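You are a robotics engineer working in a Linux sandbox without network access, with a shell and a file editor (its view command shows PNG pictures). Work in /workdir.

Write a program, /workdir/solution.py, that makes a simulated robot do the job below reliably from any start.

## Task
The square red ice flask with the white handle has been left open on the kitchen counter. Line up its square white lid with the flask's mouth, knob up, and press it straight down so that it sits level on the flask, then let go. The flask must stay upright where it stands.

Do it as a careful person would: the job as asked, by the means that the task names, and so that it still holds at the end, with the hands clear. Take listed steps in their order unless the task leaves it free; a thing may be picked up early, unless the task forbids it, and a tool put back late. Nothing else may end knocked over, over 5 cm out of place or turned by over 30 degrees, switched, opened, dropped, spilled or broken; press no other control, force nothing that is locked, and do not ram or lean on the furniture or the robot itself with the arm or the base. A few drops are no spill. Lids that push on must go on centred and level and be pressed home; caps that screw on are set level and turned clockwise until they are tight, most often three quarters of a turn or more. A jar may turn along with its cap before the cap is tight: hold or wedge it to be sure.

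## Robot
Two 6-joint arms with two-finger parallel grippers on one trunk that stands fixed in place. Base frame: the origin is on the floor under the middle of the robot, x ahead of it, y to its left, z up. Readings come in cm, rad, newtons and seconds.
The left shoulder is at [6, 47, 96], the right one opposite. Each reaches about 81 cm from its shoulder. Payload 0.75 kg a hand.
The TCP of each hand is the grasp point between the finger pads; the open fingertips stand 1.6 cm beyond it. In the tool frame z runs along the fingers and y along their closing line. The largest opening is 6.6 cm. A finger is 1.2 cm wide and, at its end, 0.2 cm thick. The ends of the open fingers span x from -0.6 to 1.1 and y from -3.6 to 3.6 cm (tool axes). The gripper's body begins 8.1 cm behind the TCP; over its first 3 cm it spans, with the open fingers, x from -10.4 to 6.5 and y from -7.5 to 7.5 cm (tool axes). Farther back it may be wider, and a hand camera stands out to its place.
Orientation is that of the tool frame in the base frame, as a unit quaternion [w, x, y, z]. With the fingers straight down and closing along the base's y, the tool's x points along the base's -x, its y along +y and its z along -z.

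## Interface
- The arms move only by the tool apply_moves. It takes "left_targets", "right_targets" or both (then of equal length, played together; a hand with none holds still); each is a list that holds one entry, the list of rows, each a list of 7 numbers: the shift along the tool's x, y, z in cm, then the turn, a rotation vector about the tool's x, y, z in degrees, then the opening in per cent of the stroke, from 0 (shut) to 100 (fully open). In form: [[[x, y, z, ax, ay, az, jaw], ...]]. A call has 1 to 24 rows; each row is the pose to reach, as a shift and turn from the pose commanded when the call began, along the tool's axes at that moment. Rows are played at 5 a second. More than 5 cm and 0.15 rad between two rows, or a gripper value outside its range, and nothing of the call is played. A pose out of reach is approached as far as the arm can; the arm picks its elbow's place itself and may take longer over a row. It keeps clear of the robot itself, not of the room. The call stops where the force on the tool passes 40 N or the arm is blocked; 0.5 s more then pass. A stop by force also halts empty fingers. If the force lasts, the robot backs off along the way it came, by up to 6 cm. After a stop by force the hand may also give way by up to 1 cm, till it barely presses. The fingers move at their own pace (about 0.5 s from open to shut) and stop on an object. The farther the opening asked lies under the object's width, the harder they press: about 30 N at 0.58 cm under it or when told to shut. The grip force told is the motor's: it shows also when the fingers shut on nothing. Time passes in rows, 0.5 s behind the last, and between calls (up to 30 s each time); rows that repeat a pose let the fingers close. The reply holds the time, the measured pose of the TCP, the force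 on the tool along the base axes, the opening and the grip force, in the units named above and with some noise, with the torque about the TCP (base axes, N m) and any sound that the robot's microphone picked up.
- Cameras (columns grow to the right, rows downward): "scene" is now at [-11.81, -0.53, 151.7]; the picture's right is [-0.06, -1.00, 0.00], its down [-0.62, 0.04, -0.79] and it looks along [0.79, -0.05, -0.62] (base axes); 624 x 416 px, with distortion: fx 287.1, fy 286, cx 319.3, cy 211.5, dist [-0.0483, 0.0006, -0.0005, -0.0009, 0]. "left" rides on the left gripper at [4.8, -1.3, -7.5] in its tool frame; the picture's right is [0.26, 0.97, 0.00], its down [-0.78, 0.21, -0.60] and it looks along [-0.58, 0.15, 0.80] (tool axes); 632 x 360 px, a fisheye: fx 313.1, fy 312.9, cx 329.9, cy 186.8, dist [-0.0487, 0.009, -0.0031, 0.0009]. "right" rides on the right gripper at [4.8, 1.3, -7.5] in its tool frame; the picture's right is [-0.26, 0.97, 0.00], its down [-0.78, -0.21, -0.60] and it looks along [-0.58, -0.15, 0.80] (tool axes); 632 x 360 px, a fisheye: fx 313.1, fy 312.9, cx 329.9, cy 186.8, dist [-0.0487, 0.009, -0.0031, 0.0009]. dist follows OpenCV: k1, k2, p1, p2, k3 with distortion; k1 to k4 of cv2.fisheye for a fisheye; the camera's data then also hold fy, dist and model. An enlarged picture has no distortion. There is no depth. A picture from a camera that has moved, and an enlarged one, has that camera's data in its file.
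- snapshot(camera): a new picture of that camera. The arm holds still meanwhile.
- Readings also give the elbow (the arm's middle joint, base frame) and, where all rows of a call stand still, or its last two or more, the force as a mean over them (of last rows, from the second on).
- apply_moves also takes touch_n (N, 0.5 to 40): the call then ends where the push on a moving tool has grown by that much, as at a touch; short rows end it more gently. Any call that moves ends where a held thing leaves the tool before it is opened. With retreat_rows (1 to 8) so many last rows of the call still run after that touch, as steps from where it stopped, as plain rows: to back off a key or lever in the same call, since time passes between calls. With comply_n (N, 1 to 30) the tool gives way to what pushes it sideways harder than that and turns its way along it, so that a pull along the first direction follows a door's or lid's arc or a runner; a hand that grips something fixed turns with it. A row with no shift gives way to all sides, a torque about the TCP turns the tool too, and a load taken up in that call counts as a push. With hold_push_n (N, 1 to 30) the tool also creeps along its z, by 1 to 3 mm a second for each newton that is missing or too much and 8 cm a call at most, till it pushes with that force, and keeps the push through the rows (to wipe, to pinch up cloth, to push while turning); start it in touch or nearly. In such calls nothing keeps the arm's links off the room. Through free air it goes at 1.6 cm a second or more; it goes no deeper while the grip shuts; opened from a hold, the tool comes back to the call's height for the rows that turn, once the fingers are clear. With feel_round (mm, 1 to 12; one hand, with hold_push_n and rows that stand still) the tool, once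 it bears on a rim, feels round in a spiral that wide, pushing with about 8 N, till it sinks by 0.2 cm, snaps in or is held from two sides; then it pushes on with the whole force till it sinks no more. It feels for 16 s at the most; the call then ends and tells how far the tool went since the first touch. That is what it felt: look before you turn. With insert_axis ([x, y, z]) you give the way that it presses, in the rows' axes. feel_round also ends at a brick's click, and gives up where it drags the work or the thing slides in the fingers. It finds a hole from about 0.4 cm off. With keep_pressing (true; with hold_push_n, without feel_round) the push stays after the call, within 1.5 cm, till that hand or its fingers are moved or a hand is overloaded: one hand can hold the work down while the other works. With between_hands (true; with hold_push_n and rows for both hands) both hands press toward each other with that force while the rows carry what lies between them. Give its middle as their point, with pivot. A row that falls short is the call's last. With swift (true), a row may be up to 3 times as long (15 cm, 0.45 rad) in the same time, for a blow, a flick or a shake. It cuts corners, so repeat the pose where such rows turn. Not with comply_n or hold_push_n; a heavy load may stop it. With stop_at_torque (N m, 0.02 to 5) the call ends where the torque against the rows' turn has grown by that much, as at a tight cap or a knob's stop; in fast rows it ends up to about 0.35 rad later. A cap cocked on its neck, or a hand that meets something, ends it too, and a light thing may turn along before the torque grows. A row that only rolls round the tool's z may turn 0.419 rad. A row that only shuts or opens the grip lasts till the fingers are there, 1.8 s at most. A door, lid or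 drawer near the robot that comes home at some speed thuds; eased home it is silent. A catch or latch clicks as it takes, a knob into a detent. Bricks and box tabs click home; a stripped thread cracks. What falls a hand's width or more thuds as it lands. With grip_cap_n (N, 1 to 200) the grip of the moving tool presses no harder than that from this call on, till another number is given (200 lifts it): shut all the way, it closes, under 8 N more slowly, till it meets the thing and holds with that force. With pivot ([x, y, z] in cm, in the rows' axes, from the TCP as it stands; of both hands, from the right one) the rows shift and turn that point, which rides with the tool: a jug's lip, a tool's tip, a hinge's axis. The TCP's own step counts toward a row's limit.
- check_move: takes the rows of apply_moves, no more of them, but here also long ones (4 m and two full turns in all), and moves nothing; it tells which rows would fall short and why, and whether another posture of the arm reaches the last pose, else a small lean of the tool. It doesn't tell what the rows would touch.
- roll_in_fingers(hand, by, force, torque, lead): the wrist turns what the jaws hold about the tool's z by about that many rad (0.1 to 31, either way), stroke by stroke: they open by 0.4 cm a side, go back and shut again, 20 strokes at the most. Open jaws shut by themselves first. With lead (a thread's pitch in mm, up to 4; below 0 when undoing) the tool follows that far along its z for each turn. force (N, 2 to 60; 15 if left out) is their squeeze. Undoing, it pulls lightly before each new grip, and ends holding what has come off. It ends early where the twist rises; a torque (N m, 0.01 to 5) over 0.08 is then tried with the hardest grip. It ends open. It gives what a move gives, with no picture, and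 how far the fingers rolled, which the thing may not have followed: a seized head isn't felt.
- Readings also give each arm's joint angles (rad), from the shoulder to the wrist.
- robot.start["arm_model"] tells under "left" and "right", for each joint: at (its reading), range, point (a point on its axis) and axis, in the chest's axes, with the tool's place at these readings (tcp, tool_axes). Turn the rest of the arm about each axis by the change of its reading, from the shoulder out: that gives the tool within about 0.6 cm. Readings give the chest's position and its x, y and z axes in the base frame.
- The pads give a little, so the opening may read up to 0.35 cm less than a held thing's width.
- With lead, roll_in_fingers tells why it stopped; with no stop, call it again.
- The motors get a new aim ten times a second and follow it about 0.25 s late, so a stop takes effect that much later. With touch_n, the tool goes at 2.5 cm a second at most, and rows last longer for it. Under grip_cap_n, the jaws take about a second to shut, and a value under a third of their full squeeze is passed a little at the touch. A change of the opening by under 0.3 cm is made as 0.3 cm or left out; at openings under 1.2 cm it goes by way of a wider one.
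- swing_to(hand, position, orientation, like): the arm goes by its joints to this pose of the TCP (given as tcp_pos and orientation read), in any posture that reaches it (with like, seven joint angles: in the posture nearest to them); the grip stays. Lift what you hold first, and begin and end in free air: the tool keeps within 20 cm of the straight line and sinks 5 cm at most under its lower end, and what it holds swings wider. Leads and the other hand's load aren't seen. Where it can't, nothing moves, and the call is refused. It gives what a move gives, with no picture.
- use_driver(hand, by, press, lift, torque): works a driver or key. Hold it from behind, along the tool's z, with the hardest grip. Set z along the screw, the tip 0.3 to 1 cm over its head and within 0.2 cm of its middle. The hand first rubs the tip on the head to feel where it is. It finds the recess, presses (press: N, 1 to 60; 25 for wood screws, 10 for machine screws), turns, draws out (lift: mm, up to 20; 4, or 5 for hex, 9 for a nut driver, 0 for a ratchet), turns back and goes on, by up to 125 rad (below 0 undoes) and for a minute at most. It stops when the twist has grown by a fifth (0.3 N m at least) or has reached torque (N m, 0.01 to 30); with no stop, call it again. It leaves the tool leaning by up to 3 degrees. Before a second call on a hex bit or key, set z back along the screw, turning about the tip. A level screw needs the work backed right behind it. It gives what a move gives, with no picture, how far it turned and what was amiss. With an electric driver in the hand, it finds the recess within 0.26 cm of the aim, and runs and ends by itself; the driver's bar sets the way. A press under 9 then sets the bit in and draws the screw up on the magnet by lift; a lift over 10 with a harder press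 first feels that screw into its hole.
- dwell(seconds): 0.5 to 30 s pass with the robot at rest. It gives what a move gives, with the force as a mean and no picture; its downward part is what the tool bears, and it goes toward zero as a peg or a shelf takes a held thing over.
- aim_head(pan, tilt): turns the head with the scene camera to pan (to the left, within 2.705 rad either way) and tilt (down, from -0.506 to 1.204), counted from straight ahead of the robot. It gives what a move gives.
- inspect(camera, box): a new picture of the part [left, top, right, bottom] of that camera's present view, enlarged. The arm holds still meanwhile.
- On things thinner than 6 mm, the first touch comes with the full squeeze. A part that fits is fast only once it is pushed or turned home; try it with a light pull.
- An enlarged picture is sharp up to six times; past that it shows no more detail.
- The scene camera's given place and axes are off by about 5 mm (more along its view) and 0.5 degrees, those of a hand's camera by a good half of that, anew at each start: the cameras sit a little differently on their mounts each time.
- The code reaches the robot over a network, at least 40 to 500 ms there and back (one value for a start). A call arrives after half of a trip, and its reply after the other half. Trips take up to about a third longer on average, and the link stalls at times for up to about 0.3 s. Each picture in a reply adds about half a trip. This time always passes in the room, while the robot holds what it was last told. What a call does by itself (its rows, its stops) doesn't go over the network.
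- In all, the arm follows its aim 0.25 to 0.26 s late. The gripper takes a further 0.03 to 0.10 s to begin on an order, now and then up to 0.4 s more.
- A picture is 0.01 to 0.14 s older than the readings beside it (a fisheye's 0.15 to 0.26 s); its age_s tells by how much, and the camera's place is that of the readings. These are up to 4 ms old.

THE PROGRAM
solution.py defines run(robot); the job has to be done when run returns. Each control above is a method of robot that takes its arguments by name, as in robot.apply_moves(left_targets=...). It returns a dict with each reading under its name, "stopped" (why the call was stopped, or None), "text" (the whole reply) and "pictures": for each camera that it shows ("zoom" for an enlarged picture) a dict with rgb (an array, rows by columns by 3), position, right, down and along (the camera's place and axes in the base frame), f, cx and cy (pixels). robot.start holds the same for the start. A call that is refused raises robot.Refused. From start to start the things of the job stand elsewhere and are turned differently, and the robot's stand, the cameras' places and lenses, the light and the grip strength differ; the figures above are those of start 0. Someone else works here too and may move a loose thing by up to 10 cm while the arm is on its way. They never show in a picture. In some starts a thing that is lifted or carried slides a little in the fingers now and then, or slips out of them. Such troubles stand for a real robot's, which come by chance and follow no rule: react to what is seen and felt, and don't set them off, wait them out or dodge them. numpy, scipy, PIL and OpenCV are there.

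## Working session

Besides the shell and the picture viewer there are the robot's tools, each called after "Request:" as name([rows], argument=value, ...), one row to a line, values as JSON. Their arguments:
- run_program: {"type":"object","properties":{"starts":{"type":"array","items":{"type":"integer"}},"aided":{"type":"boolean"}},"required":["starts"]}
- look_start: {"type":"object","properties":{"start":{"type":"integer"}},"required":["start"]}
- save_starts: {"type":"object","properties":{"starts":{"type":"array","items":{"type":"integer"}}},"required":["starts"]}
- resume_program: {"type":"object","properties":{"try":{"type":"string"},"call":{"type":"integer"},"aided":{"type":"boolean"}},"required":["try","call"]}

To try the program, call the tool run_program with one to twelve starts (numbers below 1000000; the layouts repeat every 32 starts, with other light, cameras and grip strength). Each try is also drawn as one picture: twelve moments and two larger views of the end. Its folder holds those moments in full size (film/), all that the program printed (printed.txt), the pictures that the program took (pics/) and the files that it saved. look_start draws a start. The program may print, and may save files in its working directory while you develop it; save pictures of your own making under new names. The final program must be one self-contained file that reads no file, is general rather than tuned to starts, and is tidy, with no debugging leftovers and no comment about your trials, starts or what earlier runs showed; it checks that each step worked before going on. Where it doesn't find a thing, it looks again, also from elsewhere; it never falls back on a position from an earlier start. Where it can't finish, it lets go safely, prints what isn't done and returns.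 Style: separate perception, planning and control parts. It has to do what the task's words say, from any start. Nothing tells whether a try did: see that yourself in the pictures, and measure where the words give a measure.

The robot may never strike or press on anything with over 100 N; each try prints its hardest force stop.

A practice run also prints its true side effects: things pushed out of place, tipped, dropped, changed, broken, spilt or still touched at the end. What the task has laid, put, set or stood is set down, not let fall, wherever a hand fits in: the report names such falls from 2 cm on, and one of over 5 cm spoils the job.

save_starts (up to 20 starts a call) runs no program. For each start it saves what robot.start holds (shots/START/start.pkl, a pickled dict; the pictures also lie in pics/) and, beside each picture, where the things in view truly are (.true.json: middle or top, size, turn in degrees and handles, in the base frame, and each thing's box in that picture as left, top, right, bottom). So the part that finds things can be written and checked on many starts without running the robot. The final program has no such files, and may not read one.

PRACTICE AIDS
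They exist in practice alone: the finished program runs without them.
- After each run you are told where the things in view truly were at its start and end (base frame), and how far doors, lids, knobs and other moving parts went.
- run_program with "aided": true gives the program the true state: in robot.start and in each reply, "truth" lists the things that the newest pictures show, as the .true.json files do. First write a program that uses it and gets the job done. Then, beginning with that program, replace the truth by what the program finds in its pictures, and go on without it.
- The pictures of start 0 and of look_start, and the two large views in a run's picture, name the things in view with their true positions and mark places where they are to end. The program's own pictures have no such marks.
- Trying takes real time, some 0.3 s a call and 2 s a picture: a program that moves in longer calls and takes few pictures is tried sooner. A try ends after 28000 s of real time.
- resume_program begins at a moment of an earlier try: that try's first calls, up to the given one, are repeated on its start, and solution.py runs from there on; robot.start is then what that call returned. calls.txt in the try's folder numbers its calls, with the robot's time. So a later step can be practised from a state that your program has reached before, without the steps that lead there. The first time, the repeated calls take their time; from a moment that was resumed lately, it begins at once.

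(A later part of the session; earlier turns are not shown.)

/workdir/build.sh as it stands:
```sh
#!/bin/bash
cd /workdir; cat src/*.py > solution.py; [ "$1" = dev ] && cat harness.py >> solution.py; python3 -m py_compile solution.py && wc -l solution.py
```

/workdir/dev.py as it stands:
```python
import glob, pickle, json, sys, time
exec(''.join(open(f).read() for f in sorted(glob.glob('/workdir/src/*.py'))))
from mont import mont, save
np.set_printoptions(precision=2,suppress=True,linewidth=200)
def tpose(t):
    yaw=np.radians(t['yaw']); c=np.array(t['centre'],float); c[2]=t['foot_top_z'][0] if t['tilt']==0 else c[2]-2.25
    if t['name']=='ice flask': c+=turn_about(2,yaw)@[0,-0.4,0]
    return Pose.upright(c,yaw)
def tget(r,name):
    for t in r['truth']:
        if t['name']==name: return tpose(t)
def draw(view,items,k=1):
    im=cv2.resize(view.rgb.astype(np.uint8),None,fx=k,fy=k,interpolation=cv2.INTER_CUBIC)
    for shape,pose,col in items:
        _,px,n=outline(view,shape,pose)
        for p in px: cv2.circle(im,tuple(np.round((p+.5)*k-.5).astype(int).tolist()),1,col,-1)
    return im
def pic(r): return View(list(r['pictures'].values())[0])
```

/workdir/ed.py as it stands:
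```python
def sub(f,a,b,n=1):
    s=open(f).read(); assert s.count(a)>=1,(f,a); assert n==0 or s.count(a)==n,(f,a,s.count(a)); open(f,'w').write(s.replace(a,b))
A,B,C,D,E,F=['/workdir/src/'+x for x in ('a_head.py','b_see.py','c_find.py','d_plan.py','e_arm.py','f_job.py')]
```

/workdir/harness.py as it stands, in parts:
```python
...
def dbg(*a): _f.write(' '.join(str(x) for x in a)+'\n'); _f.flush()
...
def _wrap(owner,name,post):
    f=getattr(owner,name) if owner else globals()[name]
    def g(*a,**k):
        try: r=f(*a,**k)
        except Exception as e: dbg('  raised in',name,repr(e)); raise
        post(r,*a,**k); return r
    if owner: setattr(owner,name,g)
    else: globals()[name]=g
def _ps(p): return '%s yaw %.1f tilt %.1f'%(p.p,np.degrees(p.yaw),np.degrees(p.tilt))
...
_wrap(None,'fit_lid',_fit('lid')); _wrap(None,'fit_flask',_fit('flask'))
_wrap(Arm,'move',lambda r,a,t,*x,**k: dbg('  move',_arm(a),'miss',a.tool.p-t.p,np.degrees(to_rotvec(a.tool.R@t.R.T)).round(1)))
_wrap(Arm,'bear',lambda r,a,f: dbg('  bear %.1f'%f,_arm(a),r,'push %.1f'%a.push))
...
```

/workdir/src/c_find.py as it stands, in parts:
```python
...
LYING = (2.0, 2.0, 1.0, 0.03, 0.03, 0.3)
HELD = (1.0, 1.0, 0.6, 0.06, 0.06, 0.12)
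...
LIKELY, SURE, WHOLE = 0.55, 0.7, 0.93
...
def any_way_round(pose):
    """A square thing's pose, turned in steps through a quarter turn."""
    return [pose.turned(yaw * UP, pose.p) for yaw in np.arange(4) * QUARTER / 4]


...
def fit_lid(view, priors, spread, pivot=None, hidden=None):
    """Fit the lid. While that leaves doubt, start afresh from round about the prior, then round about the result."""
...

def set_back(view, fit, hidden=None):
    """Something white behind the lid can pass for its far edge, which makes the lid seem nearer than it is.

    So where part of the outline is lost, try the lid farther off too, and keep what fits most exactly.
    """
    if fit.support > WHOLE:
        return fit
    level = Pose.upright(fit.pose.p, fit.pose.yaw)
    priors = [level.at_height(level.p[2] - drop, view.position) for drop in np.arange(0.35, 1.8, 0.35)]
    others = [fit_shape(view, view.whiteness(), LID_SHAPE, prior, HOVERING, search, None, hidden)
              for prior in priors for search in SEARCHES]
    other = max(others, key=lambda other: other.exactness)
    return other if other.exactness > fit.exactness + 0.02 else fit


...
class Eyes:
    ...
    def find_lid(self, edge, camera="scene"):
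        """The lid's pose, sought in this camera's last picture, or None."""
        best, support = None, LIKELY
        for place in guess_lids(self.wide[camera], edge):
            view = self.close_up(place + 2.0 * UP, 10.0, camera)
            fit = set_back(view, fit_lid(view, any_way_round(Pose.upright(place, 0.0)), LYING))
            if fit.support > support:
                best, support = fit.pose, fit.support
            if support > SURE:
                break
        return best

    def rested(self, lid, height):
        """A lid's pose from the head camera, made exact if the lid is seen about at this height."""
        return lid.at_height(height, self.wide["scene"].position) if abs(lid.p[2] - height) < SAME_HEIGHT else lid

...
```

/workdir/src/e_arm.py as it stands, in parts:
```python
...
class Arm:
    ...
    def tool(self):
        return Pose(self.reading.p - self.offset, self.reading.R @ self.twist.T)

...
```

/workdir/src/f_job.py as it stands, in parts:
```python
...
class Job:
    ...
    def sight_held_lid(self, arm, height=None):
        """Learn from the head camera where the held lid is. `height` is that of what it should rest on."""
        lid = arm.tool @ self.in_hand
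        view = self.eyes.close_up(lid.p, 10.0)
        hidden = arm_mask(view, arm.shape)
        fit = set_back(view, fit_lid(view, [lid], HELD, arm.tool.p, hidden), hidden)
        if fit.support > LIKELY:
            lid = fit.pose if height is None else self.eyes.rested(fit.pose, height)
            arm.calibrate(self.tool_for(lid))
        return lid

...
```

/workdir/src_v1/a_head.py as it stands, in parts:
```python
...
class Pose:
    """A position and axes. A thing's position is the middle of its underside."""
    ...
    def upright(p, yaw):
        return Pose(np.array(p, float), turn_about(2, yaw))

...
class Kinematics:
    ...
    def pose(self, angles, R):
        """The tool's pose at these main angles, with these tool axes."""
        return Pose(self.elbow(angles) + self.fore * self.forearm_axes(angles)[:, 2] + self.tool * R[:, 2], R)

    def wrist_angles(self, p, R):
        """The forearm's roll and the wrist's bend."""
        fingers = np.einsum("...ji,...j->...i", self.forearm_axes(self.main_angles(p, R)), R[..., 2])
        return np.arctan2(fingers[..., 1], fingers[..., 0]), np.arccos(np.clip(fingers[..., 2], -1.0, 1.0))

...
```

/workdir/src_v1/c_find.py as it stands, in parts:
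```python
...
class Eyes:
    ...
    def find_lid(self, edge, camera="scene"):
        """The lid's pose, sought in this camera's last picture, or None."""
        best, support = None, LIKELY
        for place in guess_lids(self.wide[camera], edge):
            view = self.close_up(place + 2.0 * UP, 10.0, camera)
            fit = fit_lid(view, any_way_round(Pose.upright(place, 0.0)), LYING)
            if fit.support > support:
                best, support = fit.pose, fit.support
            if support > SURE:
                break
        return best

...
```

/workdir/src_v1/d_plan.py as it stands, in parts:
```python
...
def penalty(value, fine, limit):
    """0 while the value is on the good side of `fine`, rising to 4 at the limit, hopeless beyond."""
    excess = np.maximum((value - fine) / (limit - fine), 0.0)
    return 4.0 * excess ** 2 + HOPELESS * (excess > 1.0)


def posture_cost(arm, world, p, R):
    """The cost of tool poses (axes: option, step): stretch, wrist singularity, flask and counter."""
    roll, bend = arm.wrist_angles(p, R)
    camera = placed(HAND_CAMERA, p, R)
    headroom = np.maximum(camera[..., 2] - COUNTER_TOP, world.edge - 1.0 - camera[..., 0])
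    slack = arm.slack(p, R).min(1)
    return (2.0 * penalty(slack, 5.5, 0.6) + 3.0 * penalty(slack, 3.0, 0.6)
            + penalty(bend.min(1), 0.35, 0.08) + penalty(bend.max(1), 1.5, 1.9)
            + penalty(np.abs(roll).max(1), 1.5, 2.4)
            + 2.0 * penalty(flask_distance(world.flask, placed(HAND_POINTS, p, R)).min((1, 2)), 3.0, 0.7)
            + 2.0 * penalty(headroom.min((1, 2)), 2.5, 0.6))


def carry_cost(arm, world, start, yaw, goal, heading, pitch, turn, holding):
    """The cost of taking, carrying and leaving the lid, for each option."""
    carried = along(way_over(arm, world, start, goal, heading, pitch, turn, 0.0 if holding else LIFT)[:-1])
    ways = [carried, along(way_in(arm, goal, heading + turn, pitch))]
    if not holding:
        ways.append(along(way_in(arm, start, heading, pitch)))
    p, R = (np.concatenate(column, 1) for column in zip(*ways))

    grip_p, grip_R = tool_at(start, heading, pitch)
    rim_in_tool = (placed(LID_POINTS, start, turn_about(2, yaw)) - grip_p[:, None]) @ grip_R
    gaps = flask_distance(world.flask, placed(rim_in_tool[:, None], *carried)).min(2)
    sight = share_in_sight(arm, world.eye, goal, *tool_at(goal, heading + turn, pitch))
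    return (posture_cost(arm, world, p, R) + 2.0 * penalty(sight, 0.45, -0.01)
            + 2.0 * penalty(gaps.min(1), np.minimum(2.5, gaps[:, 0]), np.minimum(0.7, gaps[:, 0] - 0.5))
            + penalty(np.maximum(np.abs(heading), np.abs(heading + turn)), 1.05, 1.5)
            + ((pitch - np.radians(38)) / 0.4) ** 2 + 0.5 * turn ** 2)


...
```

```bash
cd /workdir && python3 - <<'E'
from ed import *
sub(C,'''def set_back(view, fit, hidden=None):
    """Something white behind the lid can pass for its far edge, which makes the lid seem nearer than it is.

    So where part of the outline is lost, try the lid farther off too, and keep what fits most exactly.
    """
    if fit.support > WHOLE:
        return fit
''','''def exact_pose(view, fit, hidden=None):
    """A fitted lid's pose. Where part of its outline is lost, it is also tried farther off.

    Something white behind the lid can pass for its far edge, which makes the lid seem nearer than it is.
    """
    if fit.support > WHOLE:
        return fit.pose
''')
sub(C,'''    other = max(others, key=lambda other: other.exactness)
    return other if other.exactness > fit.exactness + 0.02 else fit
''','''    best = max(others, key=lambda other: other.exactness)
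    return best.pose if best.exactness > fit.exactness + 0.02 else fit.pose
''')
sub(C,'''            fit = set_back(view, fit_lid(view, any_way_round(Pose.upright(place, 0.0)), LYING))
            if fit.support > support:
                best, support = fit.pose, fit.support
''','''            fit = fit_lid(view, any_way_round(Pose.upright(place, 0.0)), LYING)
            if fit.support > support:
                best, support = exact_pose(view, fit), fit.support
''')
sub(F,'''        fit = set_back(view, fit_lid(view, [lid], HELD, arm.tool.p, hidden), hidden)
        if fit.support > LIKELY:
            lid = fit.pose if height is None else self.eyes.rested(fit.pose, height)
''','''        fit = fit_lid(view, [lid], HELD, arm.tool.p, hidden)
        if fit.support > LIKELY:
            lid = exact_pose(view, fit, hidden)
            lid = lid if height is None else self.eyes.rested(lid, height)
''')
sub('/workdir/harness.py','''_wrap(Arm,'move',''','''_wrap(None,'exact_pose',lambda p,v,f,*a: p is f.pose or dbg('    SETBACK',_ps(p)))
_wrap(Arm,'move',''')
E
./build.sh dev
```

```text
1375 solution.py
```

Request:
resume_program(try="032_start6022", call=50, aided=false)

```text
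start 6022: the program ran to its end; ended at 206 s after 73 calls; force stops 5, the hardest at 40 N; side effects: none; picture: runs/033_start6022/film.png
truly, at the start (base frame, cm): ice flask lid middle [55.9, 0.7, 87.2], turned 79.0 degrees; ice flask middle [58.6, -21.9, 92.5], turned 43.0 degrees
truly, at the end (base frame, cm): ice flask lid middle [58.9, -22.2, 102.3], turned 133.0 degrees; ice flask middle [58.6, -21.9, 92.5], turned 43.0 degrees; peanut bowl middle [67.0, -72.0, 87.6], turned 0.0 degrees
truly, parts that move: spoon drawer slides from 0 (shut) to 360 (open) mm: 0 at the start, 0 to 0 on the way, 0 at the end; unlock button slides from 0 (shut) to 3 (open) mm: -0 at the start, -0 to -0 on the way, -0 at the end; dispense button slides from 0 (shut) to 3 (open) mm: -0 at the start, -0 to -0 on the way, -0 at the end; reboil button slides from 0 (shut) to 3 (open) mm: -0 at the start, -0 to -0 on the way, -0 at the end; rice dispenser lever slides from 0 (shut) to 30 (open) mm: -0 at the start, -0 to -0 on the way, -0 at the end; chopstick drawer slides from 0 (shut) to 360 (open) mm: 0 at the start, 0 to 0 on the way, 0 at the end; blender dial turns from 0 (shut) to 120 (open) degrees: 0 at the start, 0 to 0 on the way, 0 at the end
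The lid is pressed onto the flask.
```

```bash
cd /workdir && cut -c1-170 runs/033_start6022/dbg.txt | grep -E "PLAN|!!|PRINT|SURVEY|REFUSED|END|SETBACK|fit lid|bear [123]" | head -60
```

```text
    fit lid pic 6 sup 0.88 vis 53 [63.06 -4.41 84.21] yaw -10.8 tilt 0.8 d [ 1.26 -0.91 -0.79]
SURVEY edge 48.3 flask [ 57.92 -23.02  84.48] yaw 42.6 tilt 0.8 lid [63.06 -4.41 84.21] yaw -10.8 tilt 0.8 misfit [19.13 36.56  0.81]
PLAN right head 3 pitch 31 turn 53 goal [ 58.05 -22.87  99.48] yaw 42.6 tilt 0.0 closes True cost 11.9
    fit lid pic 10 sup 0.97 vis 55 [64.6  -4.48 85.36] yaw -11.9 tilt 4.0 d [ 1.54 -0.07  1.15]
    fit lid pic 12 sup 0.93 vis 38 [64.52 -3.74 85.64] yaw -12.4 tilt 3.6 d [0.03 0.43 0.54]
    fit lid pic 19 sup 0.98 vis 11 [62.94 -4.16 86.13] yaw -10.9 tilt 1.2 d [0.01 0.1  0.04]
  !! call 22 apply_moves stopped in row 4 (right hand): the force on the tool passed its limit at 40 N (the readings are from after the stop); the commanded pose is now t
  !! call 23 apply_moves stopped in row 5 (right hand): the force on the tool passed its limit at 40 N (the readings are from after the stop); the commanded pose is now t
  !! call 24 apply_moves stopped in row 5 (right hand): the force on the tool passed its limit at 40 N (the readings are from after the stop); the commanded pose is now t
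    fit lid pic 27 sup 1.00 vis 37 [ 59.44 -23.53 103.78] yaw 36.6 tilt 4.1 d [ 1.4  -0.7   1.66]
    fit lid pic 31 sup 0.79 vis 38 [ 56.71 -22.43 101.63] yaw 42.2 tilt 3.3 d [-1.06  0.38  1.13]
    SETBACK [ 57.74 -22.55 100.57] yaw 43.1 tilt 0.1
    fit lid pic 33 sup 0.81 vis 38 [ 57.57 -22.83 101.16] yaw 42.2 tilt 1.0 d [-0.4  -0.02  0.38]
    fit lid pic 36 sup 0.78 vis 38 [ 57.75 -22.9  101.02] yaw 42.2 tilt 1.3 d [-0.3   0.04  0.37]
    SETBACK [ 58.37 -22.98 100.34] yaw 42.6 tilt 0.9
    fit lid pic 43 sup 0.74 vis 39 [ 58.08 -22.93  99.65] yaw 42.7 tilt 1.0 d [ 0.   -0.11 -0.18]
    fit lid pic 45 sup 0.73 vis 39 [ 58.21 -23.11 100.13] yaw 43.0 tilt 1.6 d [-0.1   0.11  0.18]
    fit lid pic 48 sup 0.81 vis 37 [ 57.56 -22.88 101.14] yaw 42.1 tilt 1.5 d [-0.38  0.    0.4 ]
    fit lid pic 50 sup 0.73 vis 39 [ 58.15 -22.92 100.01] yaw 42.4 tilt 0.7 d [ 0.18 -0.06 -0.33]
    fit lid pic 52 sup 0.80 vis 38 [ 57.47 -22.69 101.23] yaw 42.4 tilt 1.4 d [-0.51  0.11  0.74]
    SETBACK [ 58.08 -22.75 100.55] yaw 42.8 tilt 0.9
    fit lid pic 56 sup 0.73 vis 38 [ 57.79 -22.9   99.66] yaw 42.9 tilt 1.0 d [-0.03 -0.08 -0.16]
  bear 12.0 #58 t183 r p[ 57.98 -23.19 103.26] wr 47.8 F[5.4, -0.8, 21.8] gap 2.66 True push 19.8
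  bear 20.0 #59 t185 r p[ 57.98 -23.18 103.27] wr 47.6 F[2.6, -2.0, 28.3] gap 2.66 True push 27.5
  bear 22.5 #60 t187 r p[ 57.97 -23.15 103.28] wr 47.5 F[1.5, -2.1, 32.0] gap 2.66 True push 31.6
    fit lid pic 71 sup 0.82 vis 53 [ 57.95 -22.86  99.6 ] yaw 42.8 tilt 0.9 d [ 1.65  0.14 -0.4 ]
SURVEY edge 48.3 flask [ 57.93 -23.02  84.48] yaw 42.6 tilt 0.8 lid [ 58.11 -22.92  99.48] yaw 42.8 tilt 0.9 misfit [0.07 0.27 0.85]
PRINT The lid is pressed onto the flask.
END t 203.3 calls 73
```

```bash
cd /workdir && (time python3 tfeas.py) > feas_old.txt 2>&1; python3 - <<'E'
from ed import *
sub(D,'''def posture_cost(arm, world, p, R):
    """The cost of tool poses (axes: option, step): stretch, wrist singularity, flask and counter."""
    roll, bend = arm.wrist_angles(p, R)
''','''def least_bend(arm, p, R):
    """How near the wrist comes to straight along a way (axes: option, step), also between the steps."""
    roll, bend = arm.wrist_angles(p, R)
    leans = bend * np.exp(1j * roll)
    starts, changes = leans[:, :-1], np.diff(leans)
    nearest = np.clip(-(starts / (changes + 1e-9)).real, 0.0, 1.0)
    return np.abs(starts + nearest * changes).min(1)


def posture_cost(arm, world, ways):
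    """The cost of the tool's poses along some ways: stretch, wrist singularity, flask and counter."""
    p, R = (np.concatenate(column, 1) for column in zip(*ways))
    roll, bend = arm.wrist_angles(p, R)
    straightest = np.min([least_bend(arm, *way) for way in ways], 0)
''')
sub(D,'penalty(bend.min(1), 0.35, 0.08)','penalty(straightest, 0.35, 0.08)')
sub(D,'''    p, R = (np.concatenate(column, 1) for column in zip(*ways))

    grip_p''','''
    grip_p''')
sub(D,'posture_cost(arm, world, p, R) + 2.0','posture_cost(arm, world, ways) + 2.0')
E
./build.sh dev; python3 t6022.py | awk 'NR<7 || NR>19'; (time python3 tfeas.py) > feas_new.txt 2>&1; echo OLD; cat feas_old.txt; echo NEW; cat feas_new.txt
```

```text
1385 solution.py
48.30000000000019 [63.03 -4.2  84.21] -10.466727928397214 [ 57.92 -23.02  84.48] 42.64061520005508
right [ 6.89 31.   53.11] True 13.29960618209405
[63.03 -4.2  87.21] [ 6.89 31.  ]
[ 62.9   -4.68 102.48] [ 8.27 13.81]
[ 58.06 -22.88 102.48] [60. 31.]
[ 58.06 -22.88  99.48] [60. 31.]
0.00 [ 62.61  -4.73 106.45] slack 4.1 [-1.31  0.67]
0.08 [ 62.22  -6.26 106.46] slack 5.9 [-1.32  0.56]
0.17 [ 61.83  -7.79 106.47] slack 7.6 [-1.32  0.44]
0.25 [ 61.44  -9.32 106.48] slack 9.0 [-1.27  0.33]
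0.33 [ 61.05 -10.85 106.48] slack 10.2 [-1.11  0.22]
0.42 [ 60.66 -12.38 106.49] slack 11.2 [-0.62  0.13]
0.50 [ 60.27 -13.91 106.5 ] slack 11.9 [0.34 0.13]
0.58 [ 59.88 -15.44 106.5 ] slack 12.4 [0.8  0.23]
0.67 [ 59.49 -16.97 106.51] slack 12.7 [0.96 0.35]
0.75 [ 59.1  -18.51 106.52] slack 12.7 [1.01 0.47]
0.83 [ 58.71 -20.04 106.52] slack 12.5 [1.03 0.6 ]
0.92 [ 58.32 -21.57 106.53] slack 12.1 [1.03 0.72]
1.00 [ 57.93 -23.1  106.54] slack 11.6 [1.02 0.85]
Still running in the background as job /tmp/bash_jobs.1000/4239198db5aa (pid 10134).
```

```bash
cd /workdir && echo OLD; cat feas_old.txt; echo NEW; cat feas_new.txt
```

```text
OLD
165
0 [69.5  3.3] [ 66.2 -15.2] 77.1 [np.float64(13.2), np.float64(5.3)]
8 [65.9  8.4] [62.  -9.3] 71.2 [np.float64(16.2), np.float64(0.2)]
8 [66.9 18.1] [62.  -9.3] 67.4 [np.float64(16.0), np.float64(0.2)]
8 [63.5 19. ] [62.  -9.3] 63.9 [np.float64(16.5), np.float64(0.2)]
14 [64.3 10.3] [57.2 -6.6] 68.9 [np.float64(0.1), np.float64(2.0), np.float64(0.1)]
14 [60.9 10.9] [57.2 -6.6] 65.7 [np.float64(0.2), np.float64(2.0), np.float64(0.1)]
28 [69.9  3.7] [ 64.1 -15.3] 77.2 [np.float64(13.7), np.float64(0.5)]

real	5m25.260s
user	8m28.917s
sys	1m41.338s
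NEW
165
0 [69.5  3.3] [ 66.2 -15.2] 77.1 [np.float64(13.2), np.float64(5.3)]
8 [65.9  8.4] [62.  -9.3] 71.2 [np.float64(16.2), np.float64(0.2)]
8 [66.9 18.1] [62.  -9.3] 67.4 [np.float64(16.0), np.float64(0.2)]
8 [63.5 19. ] [62.  -9.3] 63.9 [np.float64(16.5), np.float64(0.2)]
14 [64.3 10.3] [57.2 -6.6] 68.9 [np.float64(0.1), np.float64(2.0), np.float64(0.1)]
14 [60.9 10.9] [57.2 -6.6] 65.7 [np.float64(0.2), np.float64(2.0), np.float64(0.1)]
28 [69.9  3.7] [ 64.1 -15.3] 77.2 [np.float64(13.7), np.float64(0.5)]

real	5m20.295s
user	8m31.854s
sys	1m35.210s
```

Request:
run_program(starts=[7001,7006,7007,7008,7014,7016,7022,7046], aided=false)

```text
start 7001: the program ran to its end; ended at 153 s after 100 calls; force stops 0; side effects: none; picture: runs/034_start7001/film.png
truly, at the start (base frame, cm): ice flask lid middle [61.6, 20.0, 87.2], turned -107.0 degrees; ice flask middle [63.0, -7.6, 92.5], turned -162.0 degrees
truly, at the end (base frame, cm): ice flask lid middle [62.8, -7.1, 102.3], turned -71.0 degrees; ice flask middle [63.1, -7.6, 92.5], turned -162.0 degrees; peanut bowl middle [67.0, -62.0, 87.6], turned 0.0 degrees
truly, parts that move: rice dispenser lever slides from 0 (shut) to 30 (open) mm: -0 at the start, -0 to -0 on the way, -0 at the end; chopstick drawer slides from 0 (shut) to 360 (open) mm: 0 at the start, 0 to 0 on the way, 0 at the end; spoon drawer slides from 0 (shut) to 360 (open) mm: 0 at the start, 0 to 0 on the way, 0 at the end; cook button slides from 0 (shut) to 3 (open) mm: -0 at the start, -0 to -0 on the way, -0 at the end; blender dial turns from 0 (shut) to 120 (open) degrees: 0 at the start, 0 to 0 on the way, 0 at the end
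Starting afresh: the lid isn't where it was.
The lid is pressed onto the flask.

start 7006: the program ran to its end; ended at 252 s after 152 calls; force stops 0; side effects: none; picture: runs/034_start7006/film.png
truly, at the start (base frame, cm): ice flask lid middle [59.4, 17.0, 87.2], turned 111.0 degrees; ice flask middle [57.4, -11.4, 92.5], turned 101.0 degrees
truly, at the end (base frame, cm): ice flask lid middle [57.9, -11.2, 102.3], turned 102.0 degrees; ice flask middle [57.4, -11.4, 92.5], turned 101.0 degrees; peanut bowl middle [67.0, -62.0, 87.6], turned 0.0 degrees
truly, parts that move: rice dispenser lever slides from 0 (shut) to 30 (open) mm: -0 at the start, -0 to -0 on the way, -0 at the end; chopstick drawer slides from 0 (shut) to 360 (open) mm: 0 at the start, 0 to 0 on the way, 0 at the end; spoon drawer slides from 0 (shut) to 360 (open) mm: 0 at the start, 0 to 0 on the way, 0 at the end; unlock button slides from 0 (shut) to 3 (open) mm: -0 at the start, -0 to -0 on the way, -0 at the end; dispense button slides from 0 (shut) to 3 (open) mm: -0 at the start, -0 to -0 on the way, -0 at the end; reboil button slides from 0 (shut) to 3 (open) mm: -0 at the start, -0 to -0 on the way, -0 at the end; blender dial turns from 0 (shut) to 120 (open) degrees: 0 at the start, 0 to 0 on the way, 0 at the end
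The lid is pressed onto the flask.

start 7007: the program ran to its end; ended at 122 s after 88 calls; force stops 0; side effects: none; picture: runs/034_start7007/film.png
truly, at the start (base frame, cm): ice flask lid middle [60.8, 19.9, 87.2], turned 173.0 degrees; ice flask middle [63.5, -6.0, 92.5], turned -110.0 degrees
truly, at the end (base frame, cm): ice flask lid middle [63.0, -5.9, 102.3], turned 160.0 degrees; ice flask middle [63.5, -6.0, 92.5], turned -110.0 degrees; peanut bowl middle [67.0, -57.0, 87.6], turned 0.0 degrees
truly, parts that move: rice dispenser lever slides from 0 (shut) to 30 (open) mm: -0 at the start, -0 to -0 on the way, -0 at the end; chopstick drawer slides from 0 (shut) to 360 (open) mm: 0 at the start, 0 to 0 on the way, 0 at the end; unlock button slides from 0 (shut) to 3 (open) mm: -0 at the start, -0 to -0 on the way, -0 at the end; spoon drawer slides from 0 (shut) to 360 (open) mm: 0 at the start, 0 to 0 on the way, 0 at the end; blender dial turns from 0 (shut) to 120 (open) degrees: 0 at the start, 0 to 0 on the way, 0 at the end
The lid is pressed onto the flask.

start 7008: the program ran to its end; ended at 124 s after 89 calls; force stops 0; side effects: none; picture: runs/034_start7008/film.png
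truly, at the start (base frame, cm): ice flask lid middle [62.1, 13.5, 87.2], turned 151.0 degrees; ice flask middle [66.3, -14.8, 92.5], turned -13.0 degrees
truly, at the end (base frame, cm): ice flask lid middle [66.2, -15.1, 102.3], turned 167.0 degrees; ice flask middle [66.3, -14.8, 92.5], turned -13.0 degrees; peanut bowl middle [72.0, -67.0, 87.6], turned 0.0 degrees
truly, parts that move: rice dispenser lever slides from 0 (shut) to 30 (open) mm: -0 at the start, -0 to -0 on the way, -0 at the end; chopstick drawer slides from 0 (shut) to 360 (open) mm: 0 at the start, 0 to 0 on the way, 0 at the end; spoon drawer slides from 0 (shut) to 360 (open) mm: 0 at the start, 0 to 0 on the way, 0 at the end; unlock button slides from 0 (shut) to 3 (open) mm: -0 at the start, -0 to -0 on the way, -0 at the end; dispense button slides from 0 (shut) to 3 (open) mm: -0 at the start, -0 to -0 on the way, -0 at the end; reboil button slides from 0 (shut) to 3 (open) mm: -0 at the start, -0 to -0 on the way, -0 at the end; blender dial turns from 0 (shut) to 120 (open) degrees: 0 at the start, 0 to 0 on the way, 0 at the end
The lid is pressed onto the flask.

start 7014: the program ran to its end; ended at 130 s after 100 calls; force stops 0; side effects: none; picture: runs/034_start7014/film.png
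truly, at the start (base frame, cm): ice flask lid middle [55.9, 0.7, 87.2], turned 79.0 degrees; ice flask middle [58.6, -21.9, 92.5], turned 43.0 degrees
truly, at the end (base frame, cm): ice flask lid middle [59.0, -22.0, 102.3], turned 43.0 degrees; ice flask middle [58.6, -21.9, 92.5], turned 43.0 degrees; peanut bowl middle [67.0, -72.0, 87.6], turned 0.0 degrees
truly, parts that move: spoon drawer slides from 0 (shut) to 360 (open) mm: 0 at the start, 0 to 0 on the way, 0 at the end; chopstick drawer slides from 0 (shut) to 360 (open) mm: 0 at the start, 0 to 0 on the way, 0 at the end; rice dispenser lever slides from 0 (shut) to 30 (open) mm: -0 at the start, -0 to -0 on the way, -0 at the end; unlock button slides from 0 (shut) to 3 (open) mm: -0 at the start, -0 to -0 on the way, -0 at the end; dispense button slides from 0 (shut) to 3 (open) mm: -0 at the start, -0 to -0 on the way, -0 at the end; reboil button slides from 0 (shut) to 3 (open) mm: -0 at the start, -0 to -0 on the way, -0 at the end; blender dial turns from 0 (shut) to 120 (open) degrees: 0 at the start, 0 to 0 on the way, 0 at the end
Starting afresh: the lid has slipped out of the fingers.
The lid is pressed onto the flask.

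start 7016: the program ran to its end; ended at 194 s after 128 calls; force stops 1, the hardest at 44 N; side effects: none; picture: runs/034_start7016/film.png
truly, at the start (base frame, cm): ice flask lid middle [61.1, 13.5, 87.2], turned -85.0 degrees; ice flask middle [62.4, -9.3, 92.5], turned -85.0 degrees
truly, at the end (base frame, cm): ice flask lid middle [62.0, -9.3, 102.3], turned -85.0 degrees; ice flask middle [62.4, -9.4, 92.5], turned -85.0 degrees
truly, parts that move: rice dispenser lever slides from 0 (shut) to 30 (open) mm: -0 at the start, -0 to -0 on the way, -0 at the end; chopstick drawer slides from 0 (shut) to 360 (open) mm: 0 at the start, 0 to 0 on the way, 0 at the end; spoon drawer slides from 0 (shut) to 360 (open) mm: 0 at the start, 0 to 0 on the way, 0 at the end; unlock button slides from 0 (shut) to 3 (open) mm: -0 at the start, -0 to -0 on the way, -0 at the end; blender dial turns from 0 (shut) to 120 (open) degrees: 0 at the start, 0 to 0 on the way, 0 at the end
Starting afresh: the lid has slipped out of the fingers.
The lid is pressed onto the flask.

start 7022: the program ran to its end; ended at 194 s after 109 calls; force stops 0; side effects: none; picture: runs/034_start7022/film.png
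truly, at the start (base frame, cm): ice flask lid middle [61.0, 16.2, 87.2], turned 119.0 degrees; ice flask middle [57.3, -7.0, 92.5], turned -158.0 degrees
truly, at the end (base frame, cm): ice flask lid middle [56.9, -6.6, 102.3], turned 113.0 degrees; ice flask middle [57.3, -7.0, 92.5], turned -158.0 degrees; peanut bowl middle [67.0, -57.0, 87.6], turned 0.0 degrees
truly, parts that move: rice dispenser lever slides from 0 (shut) to 30 (open) mm: -0 at the start, -0 to -0 on the way, -0 at the end; unlock button slides from 0 (shut) to 3 (open) mm: -0 at the start, -0 to -0 on the way, -0 at the end; chopstick drawer slides from 0 (shut) to 360 (open) mm: 0 at the start, 0 to 0 on the way, 0 at the end; spoon drawer slides from 0 (shut) to 360 (open) mm: 0 at the start, 0 to 0 on the way, 0 at the end; dispense button slides from 0 (shut) to 3 (open) mm: -0 at the start, -0 to -0 on the way, -0 at the end; reboil button slides from 0 (shut) to 3 (open) mm: -0 at the start, -0 to -0 on the way, -0 at the end; blender dial turns from 0 (shut) to 120 (open) degrees: 0 at the start, 0 to 0 on the way, 0 at the end
Starting afresh: the lid has slipped out of the fingers.
The lid is pressed onto the flask.

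start 7046: the program ran to its end; ended at 74 s after 58 calls; force stops 1, the hardest at 40 N; side effects: none; picture: runs/034_start7046/film.png
truly, at the start (base frame, cm): ice flask lid middle [55.9, 0.7, 87.2], turned 79.0 degrees; ice flask middle [58.6, -21.9, 92.5], turned 43.0 degrees
truly, at the end (base frame, cm): ice flask lid middle [58.9, -22.4, 102.3], turned 42.0 degrees; ice flask middle [58.6, -21.9, 92.5], turned 43.0 degrees; peanut bowl middle [67.0, -72.0, 87.6], turned 0.0 degrees
truly, parts that move: spoon drawer slides from 0 (shut) to 360 (open) mm: 0 at the start, 0 to 0 on the way, 0 at the end; chopstick drawer slides from 0 (shut) to 360 (open) mm: 0 at the start, 0 to 0 on the way, 0 at the end; rice dispenser lever slides from 0 (shut) to 30 (open) mm: -0 at the start, -0 to -0 on the way, -0 at the end; reboil button slides from 0 (shut) to 3 (open) mm: -0 at the start, -0 to -0 on the way, -0 at the end; blender dial turns from 0 (shut) to 120 (open) degrees: 0 at the start, 0 to 0 on the way, 0 at the end
The lid is pressed onto the flask.
```

```bash
cd /workdir && python3 rep.py 034; grep -c SETBACK runs/034*/dbg.txt; grep -hE "REFUSED|out of reach|strayed" runs/034*/dbg.txt | cut -c1-200
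```

```text
034_start7001  seen [' [0.15 1.11 0.13]'] | sup hand 0.25 held 0.86 lying 0.89 flask 0.97 | ['left -47 45c', 'left -55 45c', 'right 28 25C'] press 12:16 20:24 25:29 stops 0 [" the lid isn't where it was."] t 151.3 calls 100
034_start7006  seen [' [0.19 0.49 0.5 ]'] | sup hand 0.90 held 0.59 lying 0.80 flask 0.91 | ['left -12 35c', 'right 27 25C', 'right 57 35C'] press 12:12 20:21 28:30 12:18 20:24 25:31 stops 0 [] t 249.5 calls 152
034_start7007  seen [' [0.09 0.07 0.25]'] | sup hand 0.90 held 0.92 lying 0.87 flask 0.89 | ['left -60 45c', 'right 40 25C'] press 12:18 20:27 22:29 stops 0 [] t 120.7 calls 88
034_start7008  seen [' [0.11 0.18 0.43]'] | sup hand 0.94 held 0.84 lying 0.83 flask 0.95 | ['left -53 40c', 'right 29 28C'] press 12:18 20:26 23:31 stops 0 [] t 122.2 calls 89
034_start7014  seen [' [0.19 0.62 0.53]'] | sup hand 0.97 held 0.99 lying 0.80 flask 0.96 | ['right 30 40C', 'right 30 40C'] press 12:17 20:27 22:29 stops 1 [' the lid has slipped out of '] t 128.2 calls 100
034_start7016  seen [' [0.14 0.34 0.33]'] | sup hand 0.80 held 0.89 lying 0.97 flask 0.95 | ['left -61 40c', 'right 24 19C', 'right 25 19C'] press 12:13 20:20 28:25 32:2.! stops 2 [' the lid has slipped out of '] t 193.1 calls 128
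034_start7022  seen [' [0.2  0.6  0.17]'] | sup hand 0.93 held 0.81 lying 0.83 flask 0.96 | ['left -47 31R', 'left -47 31R', 'right 23 35C'] press 12:19 20:28 stops 1 [' the lid has slipped out of '] t 190.8 calls 109
034_start7046  seen [' [0.16 0.51 0.59]'] | sup hand 0.96 held 1.00 lying 0.78 flask 0.97 | ['right 29 35C'] press 12:16 20:24 25:-0! stops 1 [] t 72.1 calls 58
runs/034_start7001/dbg.txt:0
runs/034_start7006/dbg.txt:0
runs/034_start7007/dbg.txt:0
runs/034_start7008/dbg.txt:0
runs/034_start7014/dbg.txt:0
runs/034_start7016/dbg.txt:0
runs/034_start7022/dbg.txt:1
runs/034_start7046/dbg.txt:0
```

```bash
cd /workdir && ./build.sh && md5sum solution.py && cp solution.py final_v2.py; awk 'length>120' solution.py | wc -l; grep -nE "open\(|pickle|dbg|truth|start [0-9]|harness" solution.py; python3 -m pyflakes solution.py 2>&1 | head; diff final_v1.py solution.py
```

```text
1318 solution.py
121e85d53466b10b33b0b2ff9c2f25b7  solution.py
0
python3.13: No module named pyflakes
368c368
<     """A pose found in a picture, the share of its visible outline that lies on an edge, and that outline's length."""
---
>     """A pose found in a picture, and how well its visible outline agrees with the picture."""
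370,371c370,372
<     support: float
<     visible: float
---
>     support: float      # the share of the outline that lies on an edge
>     exactness: float    # the share that does so within a fraction of a pixel
>     visible: float      # the outline's length
387c388
<     support = 0.0
---
>     support = exactness = 0.0
391c392
<             return Fit(prior, 0.0, 0.0)
---
>             return Fit(prior, 0.0, 0.0, 0.0)
405,406c406,408
<         support = float(np.mean((np.abs(misses(x)) < 1.2) & (trust > 0.2)))
<     return Fit(posed(x), support, OUTLINE_STEP * len(points))
---
>         miss = np.where(trust > 0.2, np.abs(misses(x)), np.inf)
>         support, exactness = float(np.mean(miss < 1.2)), float(np.mean(np.exp(-(miss / 0.6) ** 2)))
>     return Fit(posed(x), support, exactness, OUTLINE_STEP * len(points))
473a476
> HOVERING = (2.0, 2.0, 0.15, 0.02, 0.02, 0.3)
480c483
< LIKELY, SURE = 0.55, 0.7
---
> LIKELY, SURE, WHOLE = 0.55, 0.7, 0.93
507c510
<     for step, enough in ((1.6, 0.93), (3.5, SURE), (1.0, 0.93), (0.6, 0.93)):
---
>     for step, enough in ((1.6, WHOLE), (3.5, SURE), (1.0, WHOLE), (0.6, WHOLE)):
515a519,533
> def exact_pose(view, fit, hidden=None):
>     """A fitted lid's pose. Where part of its outline is lost, it is also tried farther off.
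> 
>     Something white behind the lid can pass for its far edge, which makes the lid seem nearer than it is.
>     """
>     if fit.support > WHOLE:
>         return fit.pose
>     level = Pose.upright(fit.pose.p, fit.pose.yaw)
>     priors = [level.at_height(level.p[2] - drop, view.position) for drop in np.arange(0.35, 1.8, 0.35)]
>     others = [fit_shape(view, view.whiteness(), LID_SHAPE, prior, HOVERING, search, None, hidden)
>               for prior in priors for search in SEARCHES]
>     best = max(others, key=lambda other: other.exactness)
>     return best.pose if best.exactness > fit.exactness + 0.02 else fit.pose
> 
> 
595c613
<                 best, support = fit.pose, fit.support
---
>                 best, support = exact_pose(view, fit), fit.support
726,727c744,745
< def posture_cost(arm, world, p, R):
<     """The cost of tool poses (axes: option, step): stretch, wrist singularity, flask and counter."""
---
> def least_bend(arm, p, R):
>     """How near the wrist comes to straight along a way (axes: option, step), also between the steps."""
728a747,757
>     leans = bend * np.exp(1j * roll)
>     starts, changes = leans[:, :-1], np.diff(leans)
>     nearest = np.clip(-(starts / (changes + 1e-9)).real, 0.0, 1.0)
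>     return np.abs(starts + nearest * changes).min(1)
> 
> 
> def posture_cost(arm, world, ways):
>     """The cost of the tool's poses along some ways: stretch, wrist singularity, flask and counter."""
>     p, R = (np.concatenate(column, 1) for column in zip(*ways))
>     roll, bend = arm.wrist_angles(p, R)
>     straightest = np.min([least_bend(arm, *way) for way in ways], 0)
733c762
<             + penalty(bend.min(1), 0.35, 0.08) + penalty(bend.max(1), 1.5, 1.9)
---
>             + penalty(straightest, 0.35, 0.08) + penalty(bend.max(1), 1.5, 1.9)
745d773
<     p, R = (np.concatenate(column, 1) for column in zip(*ways))
751c779
<     return (posture_cost(arm, world, p, R) + 2.0 * penalty(sight, 0.45, -0.01)
---
>     return (posture_cost(arm, world, ways) + 2.0 * penalty(sight, 0.45, -0.01)
917a946,950
>     def row_count(self, start, end):
>         """How many rows a step takes. Near a straight wrist, even a short one rolls the forearm far."""
>         first, second = (self.model.wrist_angles(pose.p, pose.R)[0] for pose in (start, end))
>         return int(max(start.distance(end) / 3.5, start.angle(end) / 0.12, abs(second - first) / 0.2)) + 1
> 
919c952
<         """Run through these commands. False if the robot stopped the arm on the way."""
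---
>         """Run through these commands. False if the arm was stopped, or fell short of a row, on the way."""
922c955
<             count = int(max(last.distance(command) / 3.5, last.angle(command) / 0.12)) + 1
---
>             count = self.row_count(last, command)
932,933c965,966
<             self.command = self.holding_command() if reply["stopped"] else self.command @ steps[-1]
<             if reply["stopped"]:
---
>             if reply["stopped"] or "out of reach" in reply["text"]:
>                 self.command = self.holding_command()
934a968
>             self.command = self.command @ steps[-1]
972c1006
<             arrived = self.play(self.commands_to(goal, pace))
---
>             played = self.play(self.commands_to(goal, pace))
975c1009
<             if arrived:
---
>             if played and self.is_near(self.model.within_reach(goal)):
976a1011,1012
>             if played:
>                 raise Setback(f"the {self.hand} arm has strayed from its way")
978a1015,1018
>     def is_near(self, goal):
>         """Whether the reading is as close to the goal as soft joints leave it."""
>         return self.reading.distance(goal) < 4.5 and self.reading.angle(goal) < np.radians(8)
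> 
1030c1070
<         """Go to rest by the joints, which brings the wrist the right way round."""
---
>         """Go to rest by the joints, which brings the wrist the right way round and leaves a known command."""
1164c1204,1205
<         fit = fit_lid(view, [lid], HELD, arm.tool.p, arm_mask(view, arm.shape))
---
>         hidden = arm_mask(view, arm.shape)
>         fit = fit_lid(view, [lid], HELD, arm.tool.p, hidden)
1166c1207,1208
<             lid = fit.pose if height is None else self.eyes.rested(fit.pose, height)
---
>             lid = exact_pose(view, fit, hidden)
>             lid = lid if height is None else self.eyes.rested(lid, height)
1267a1310
>         arm.swing_to_rest()
```

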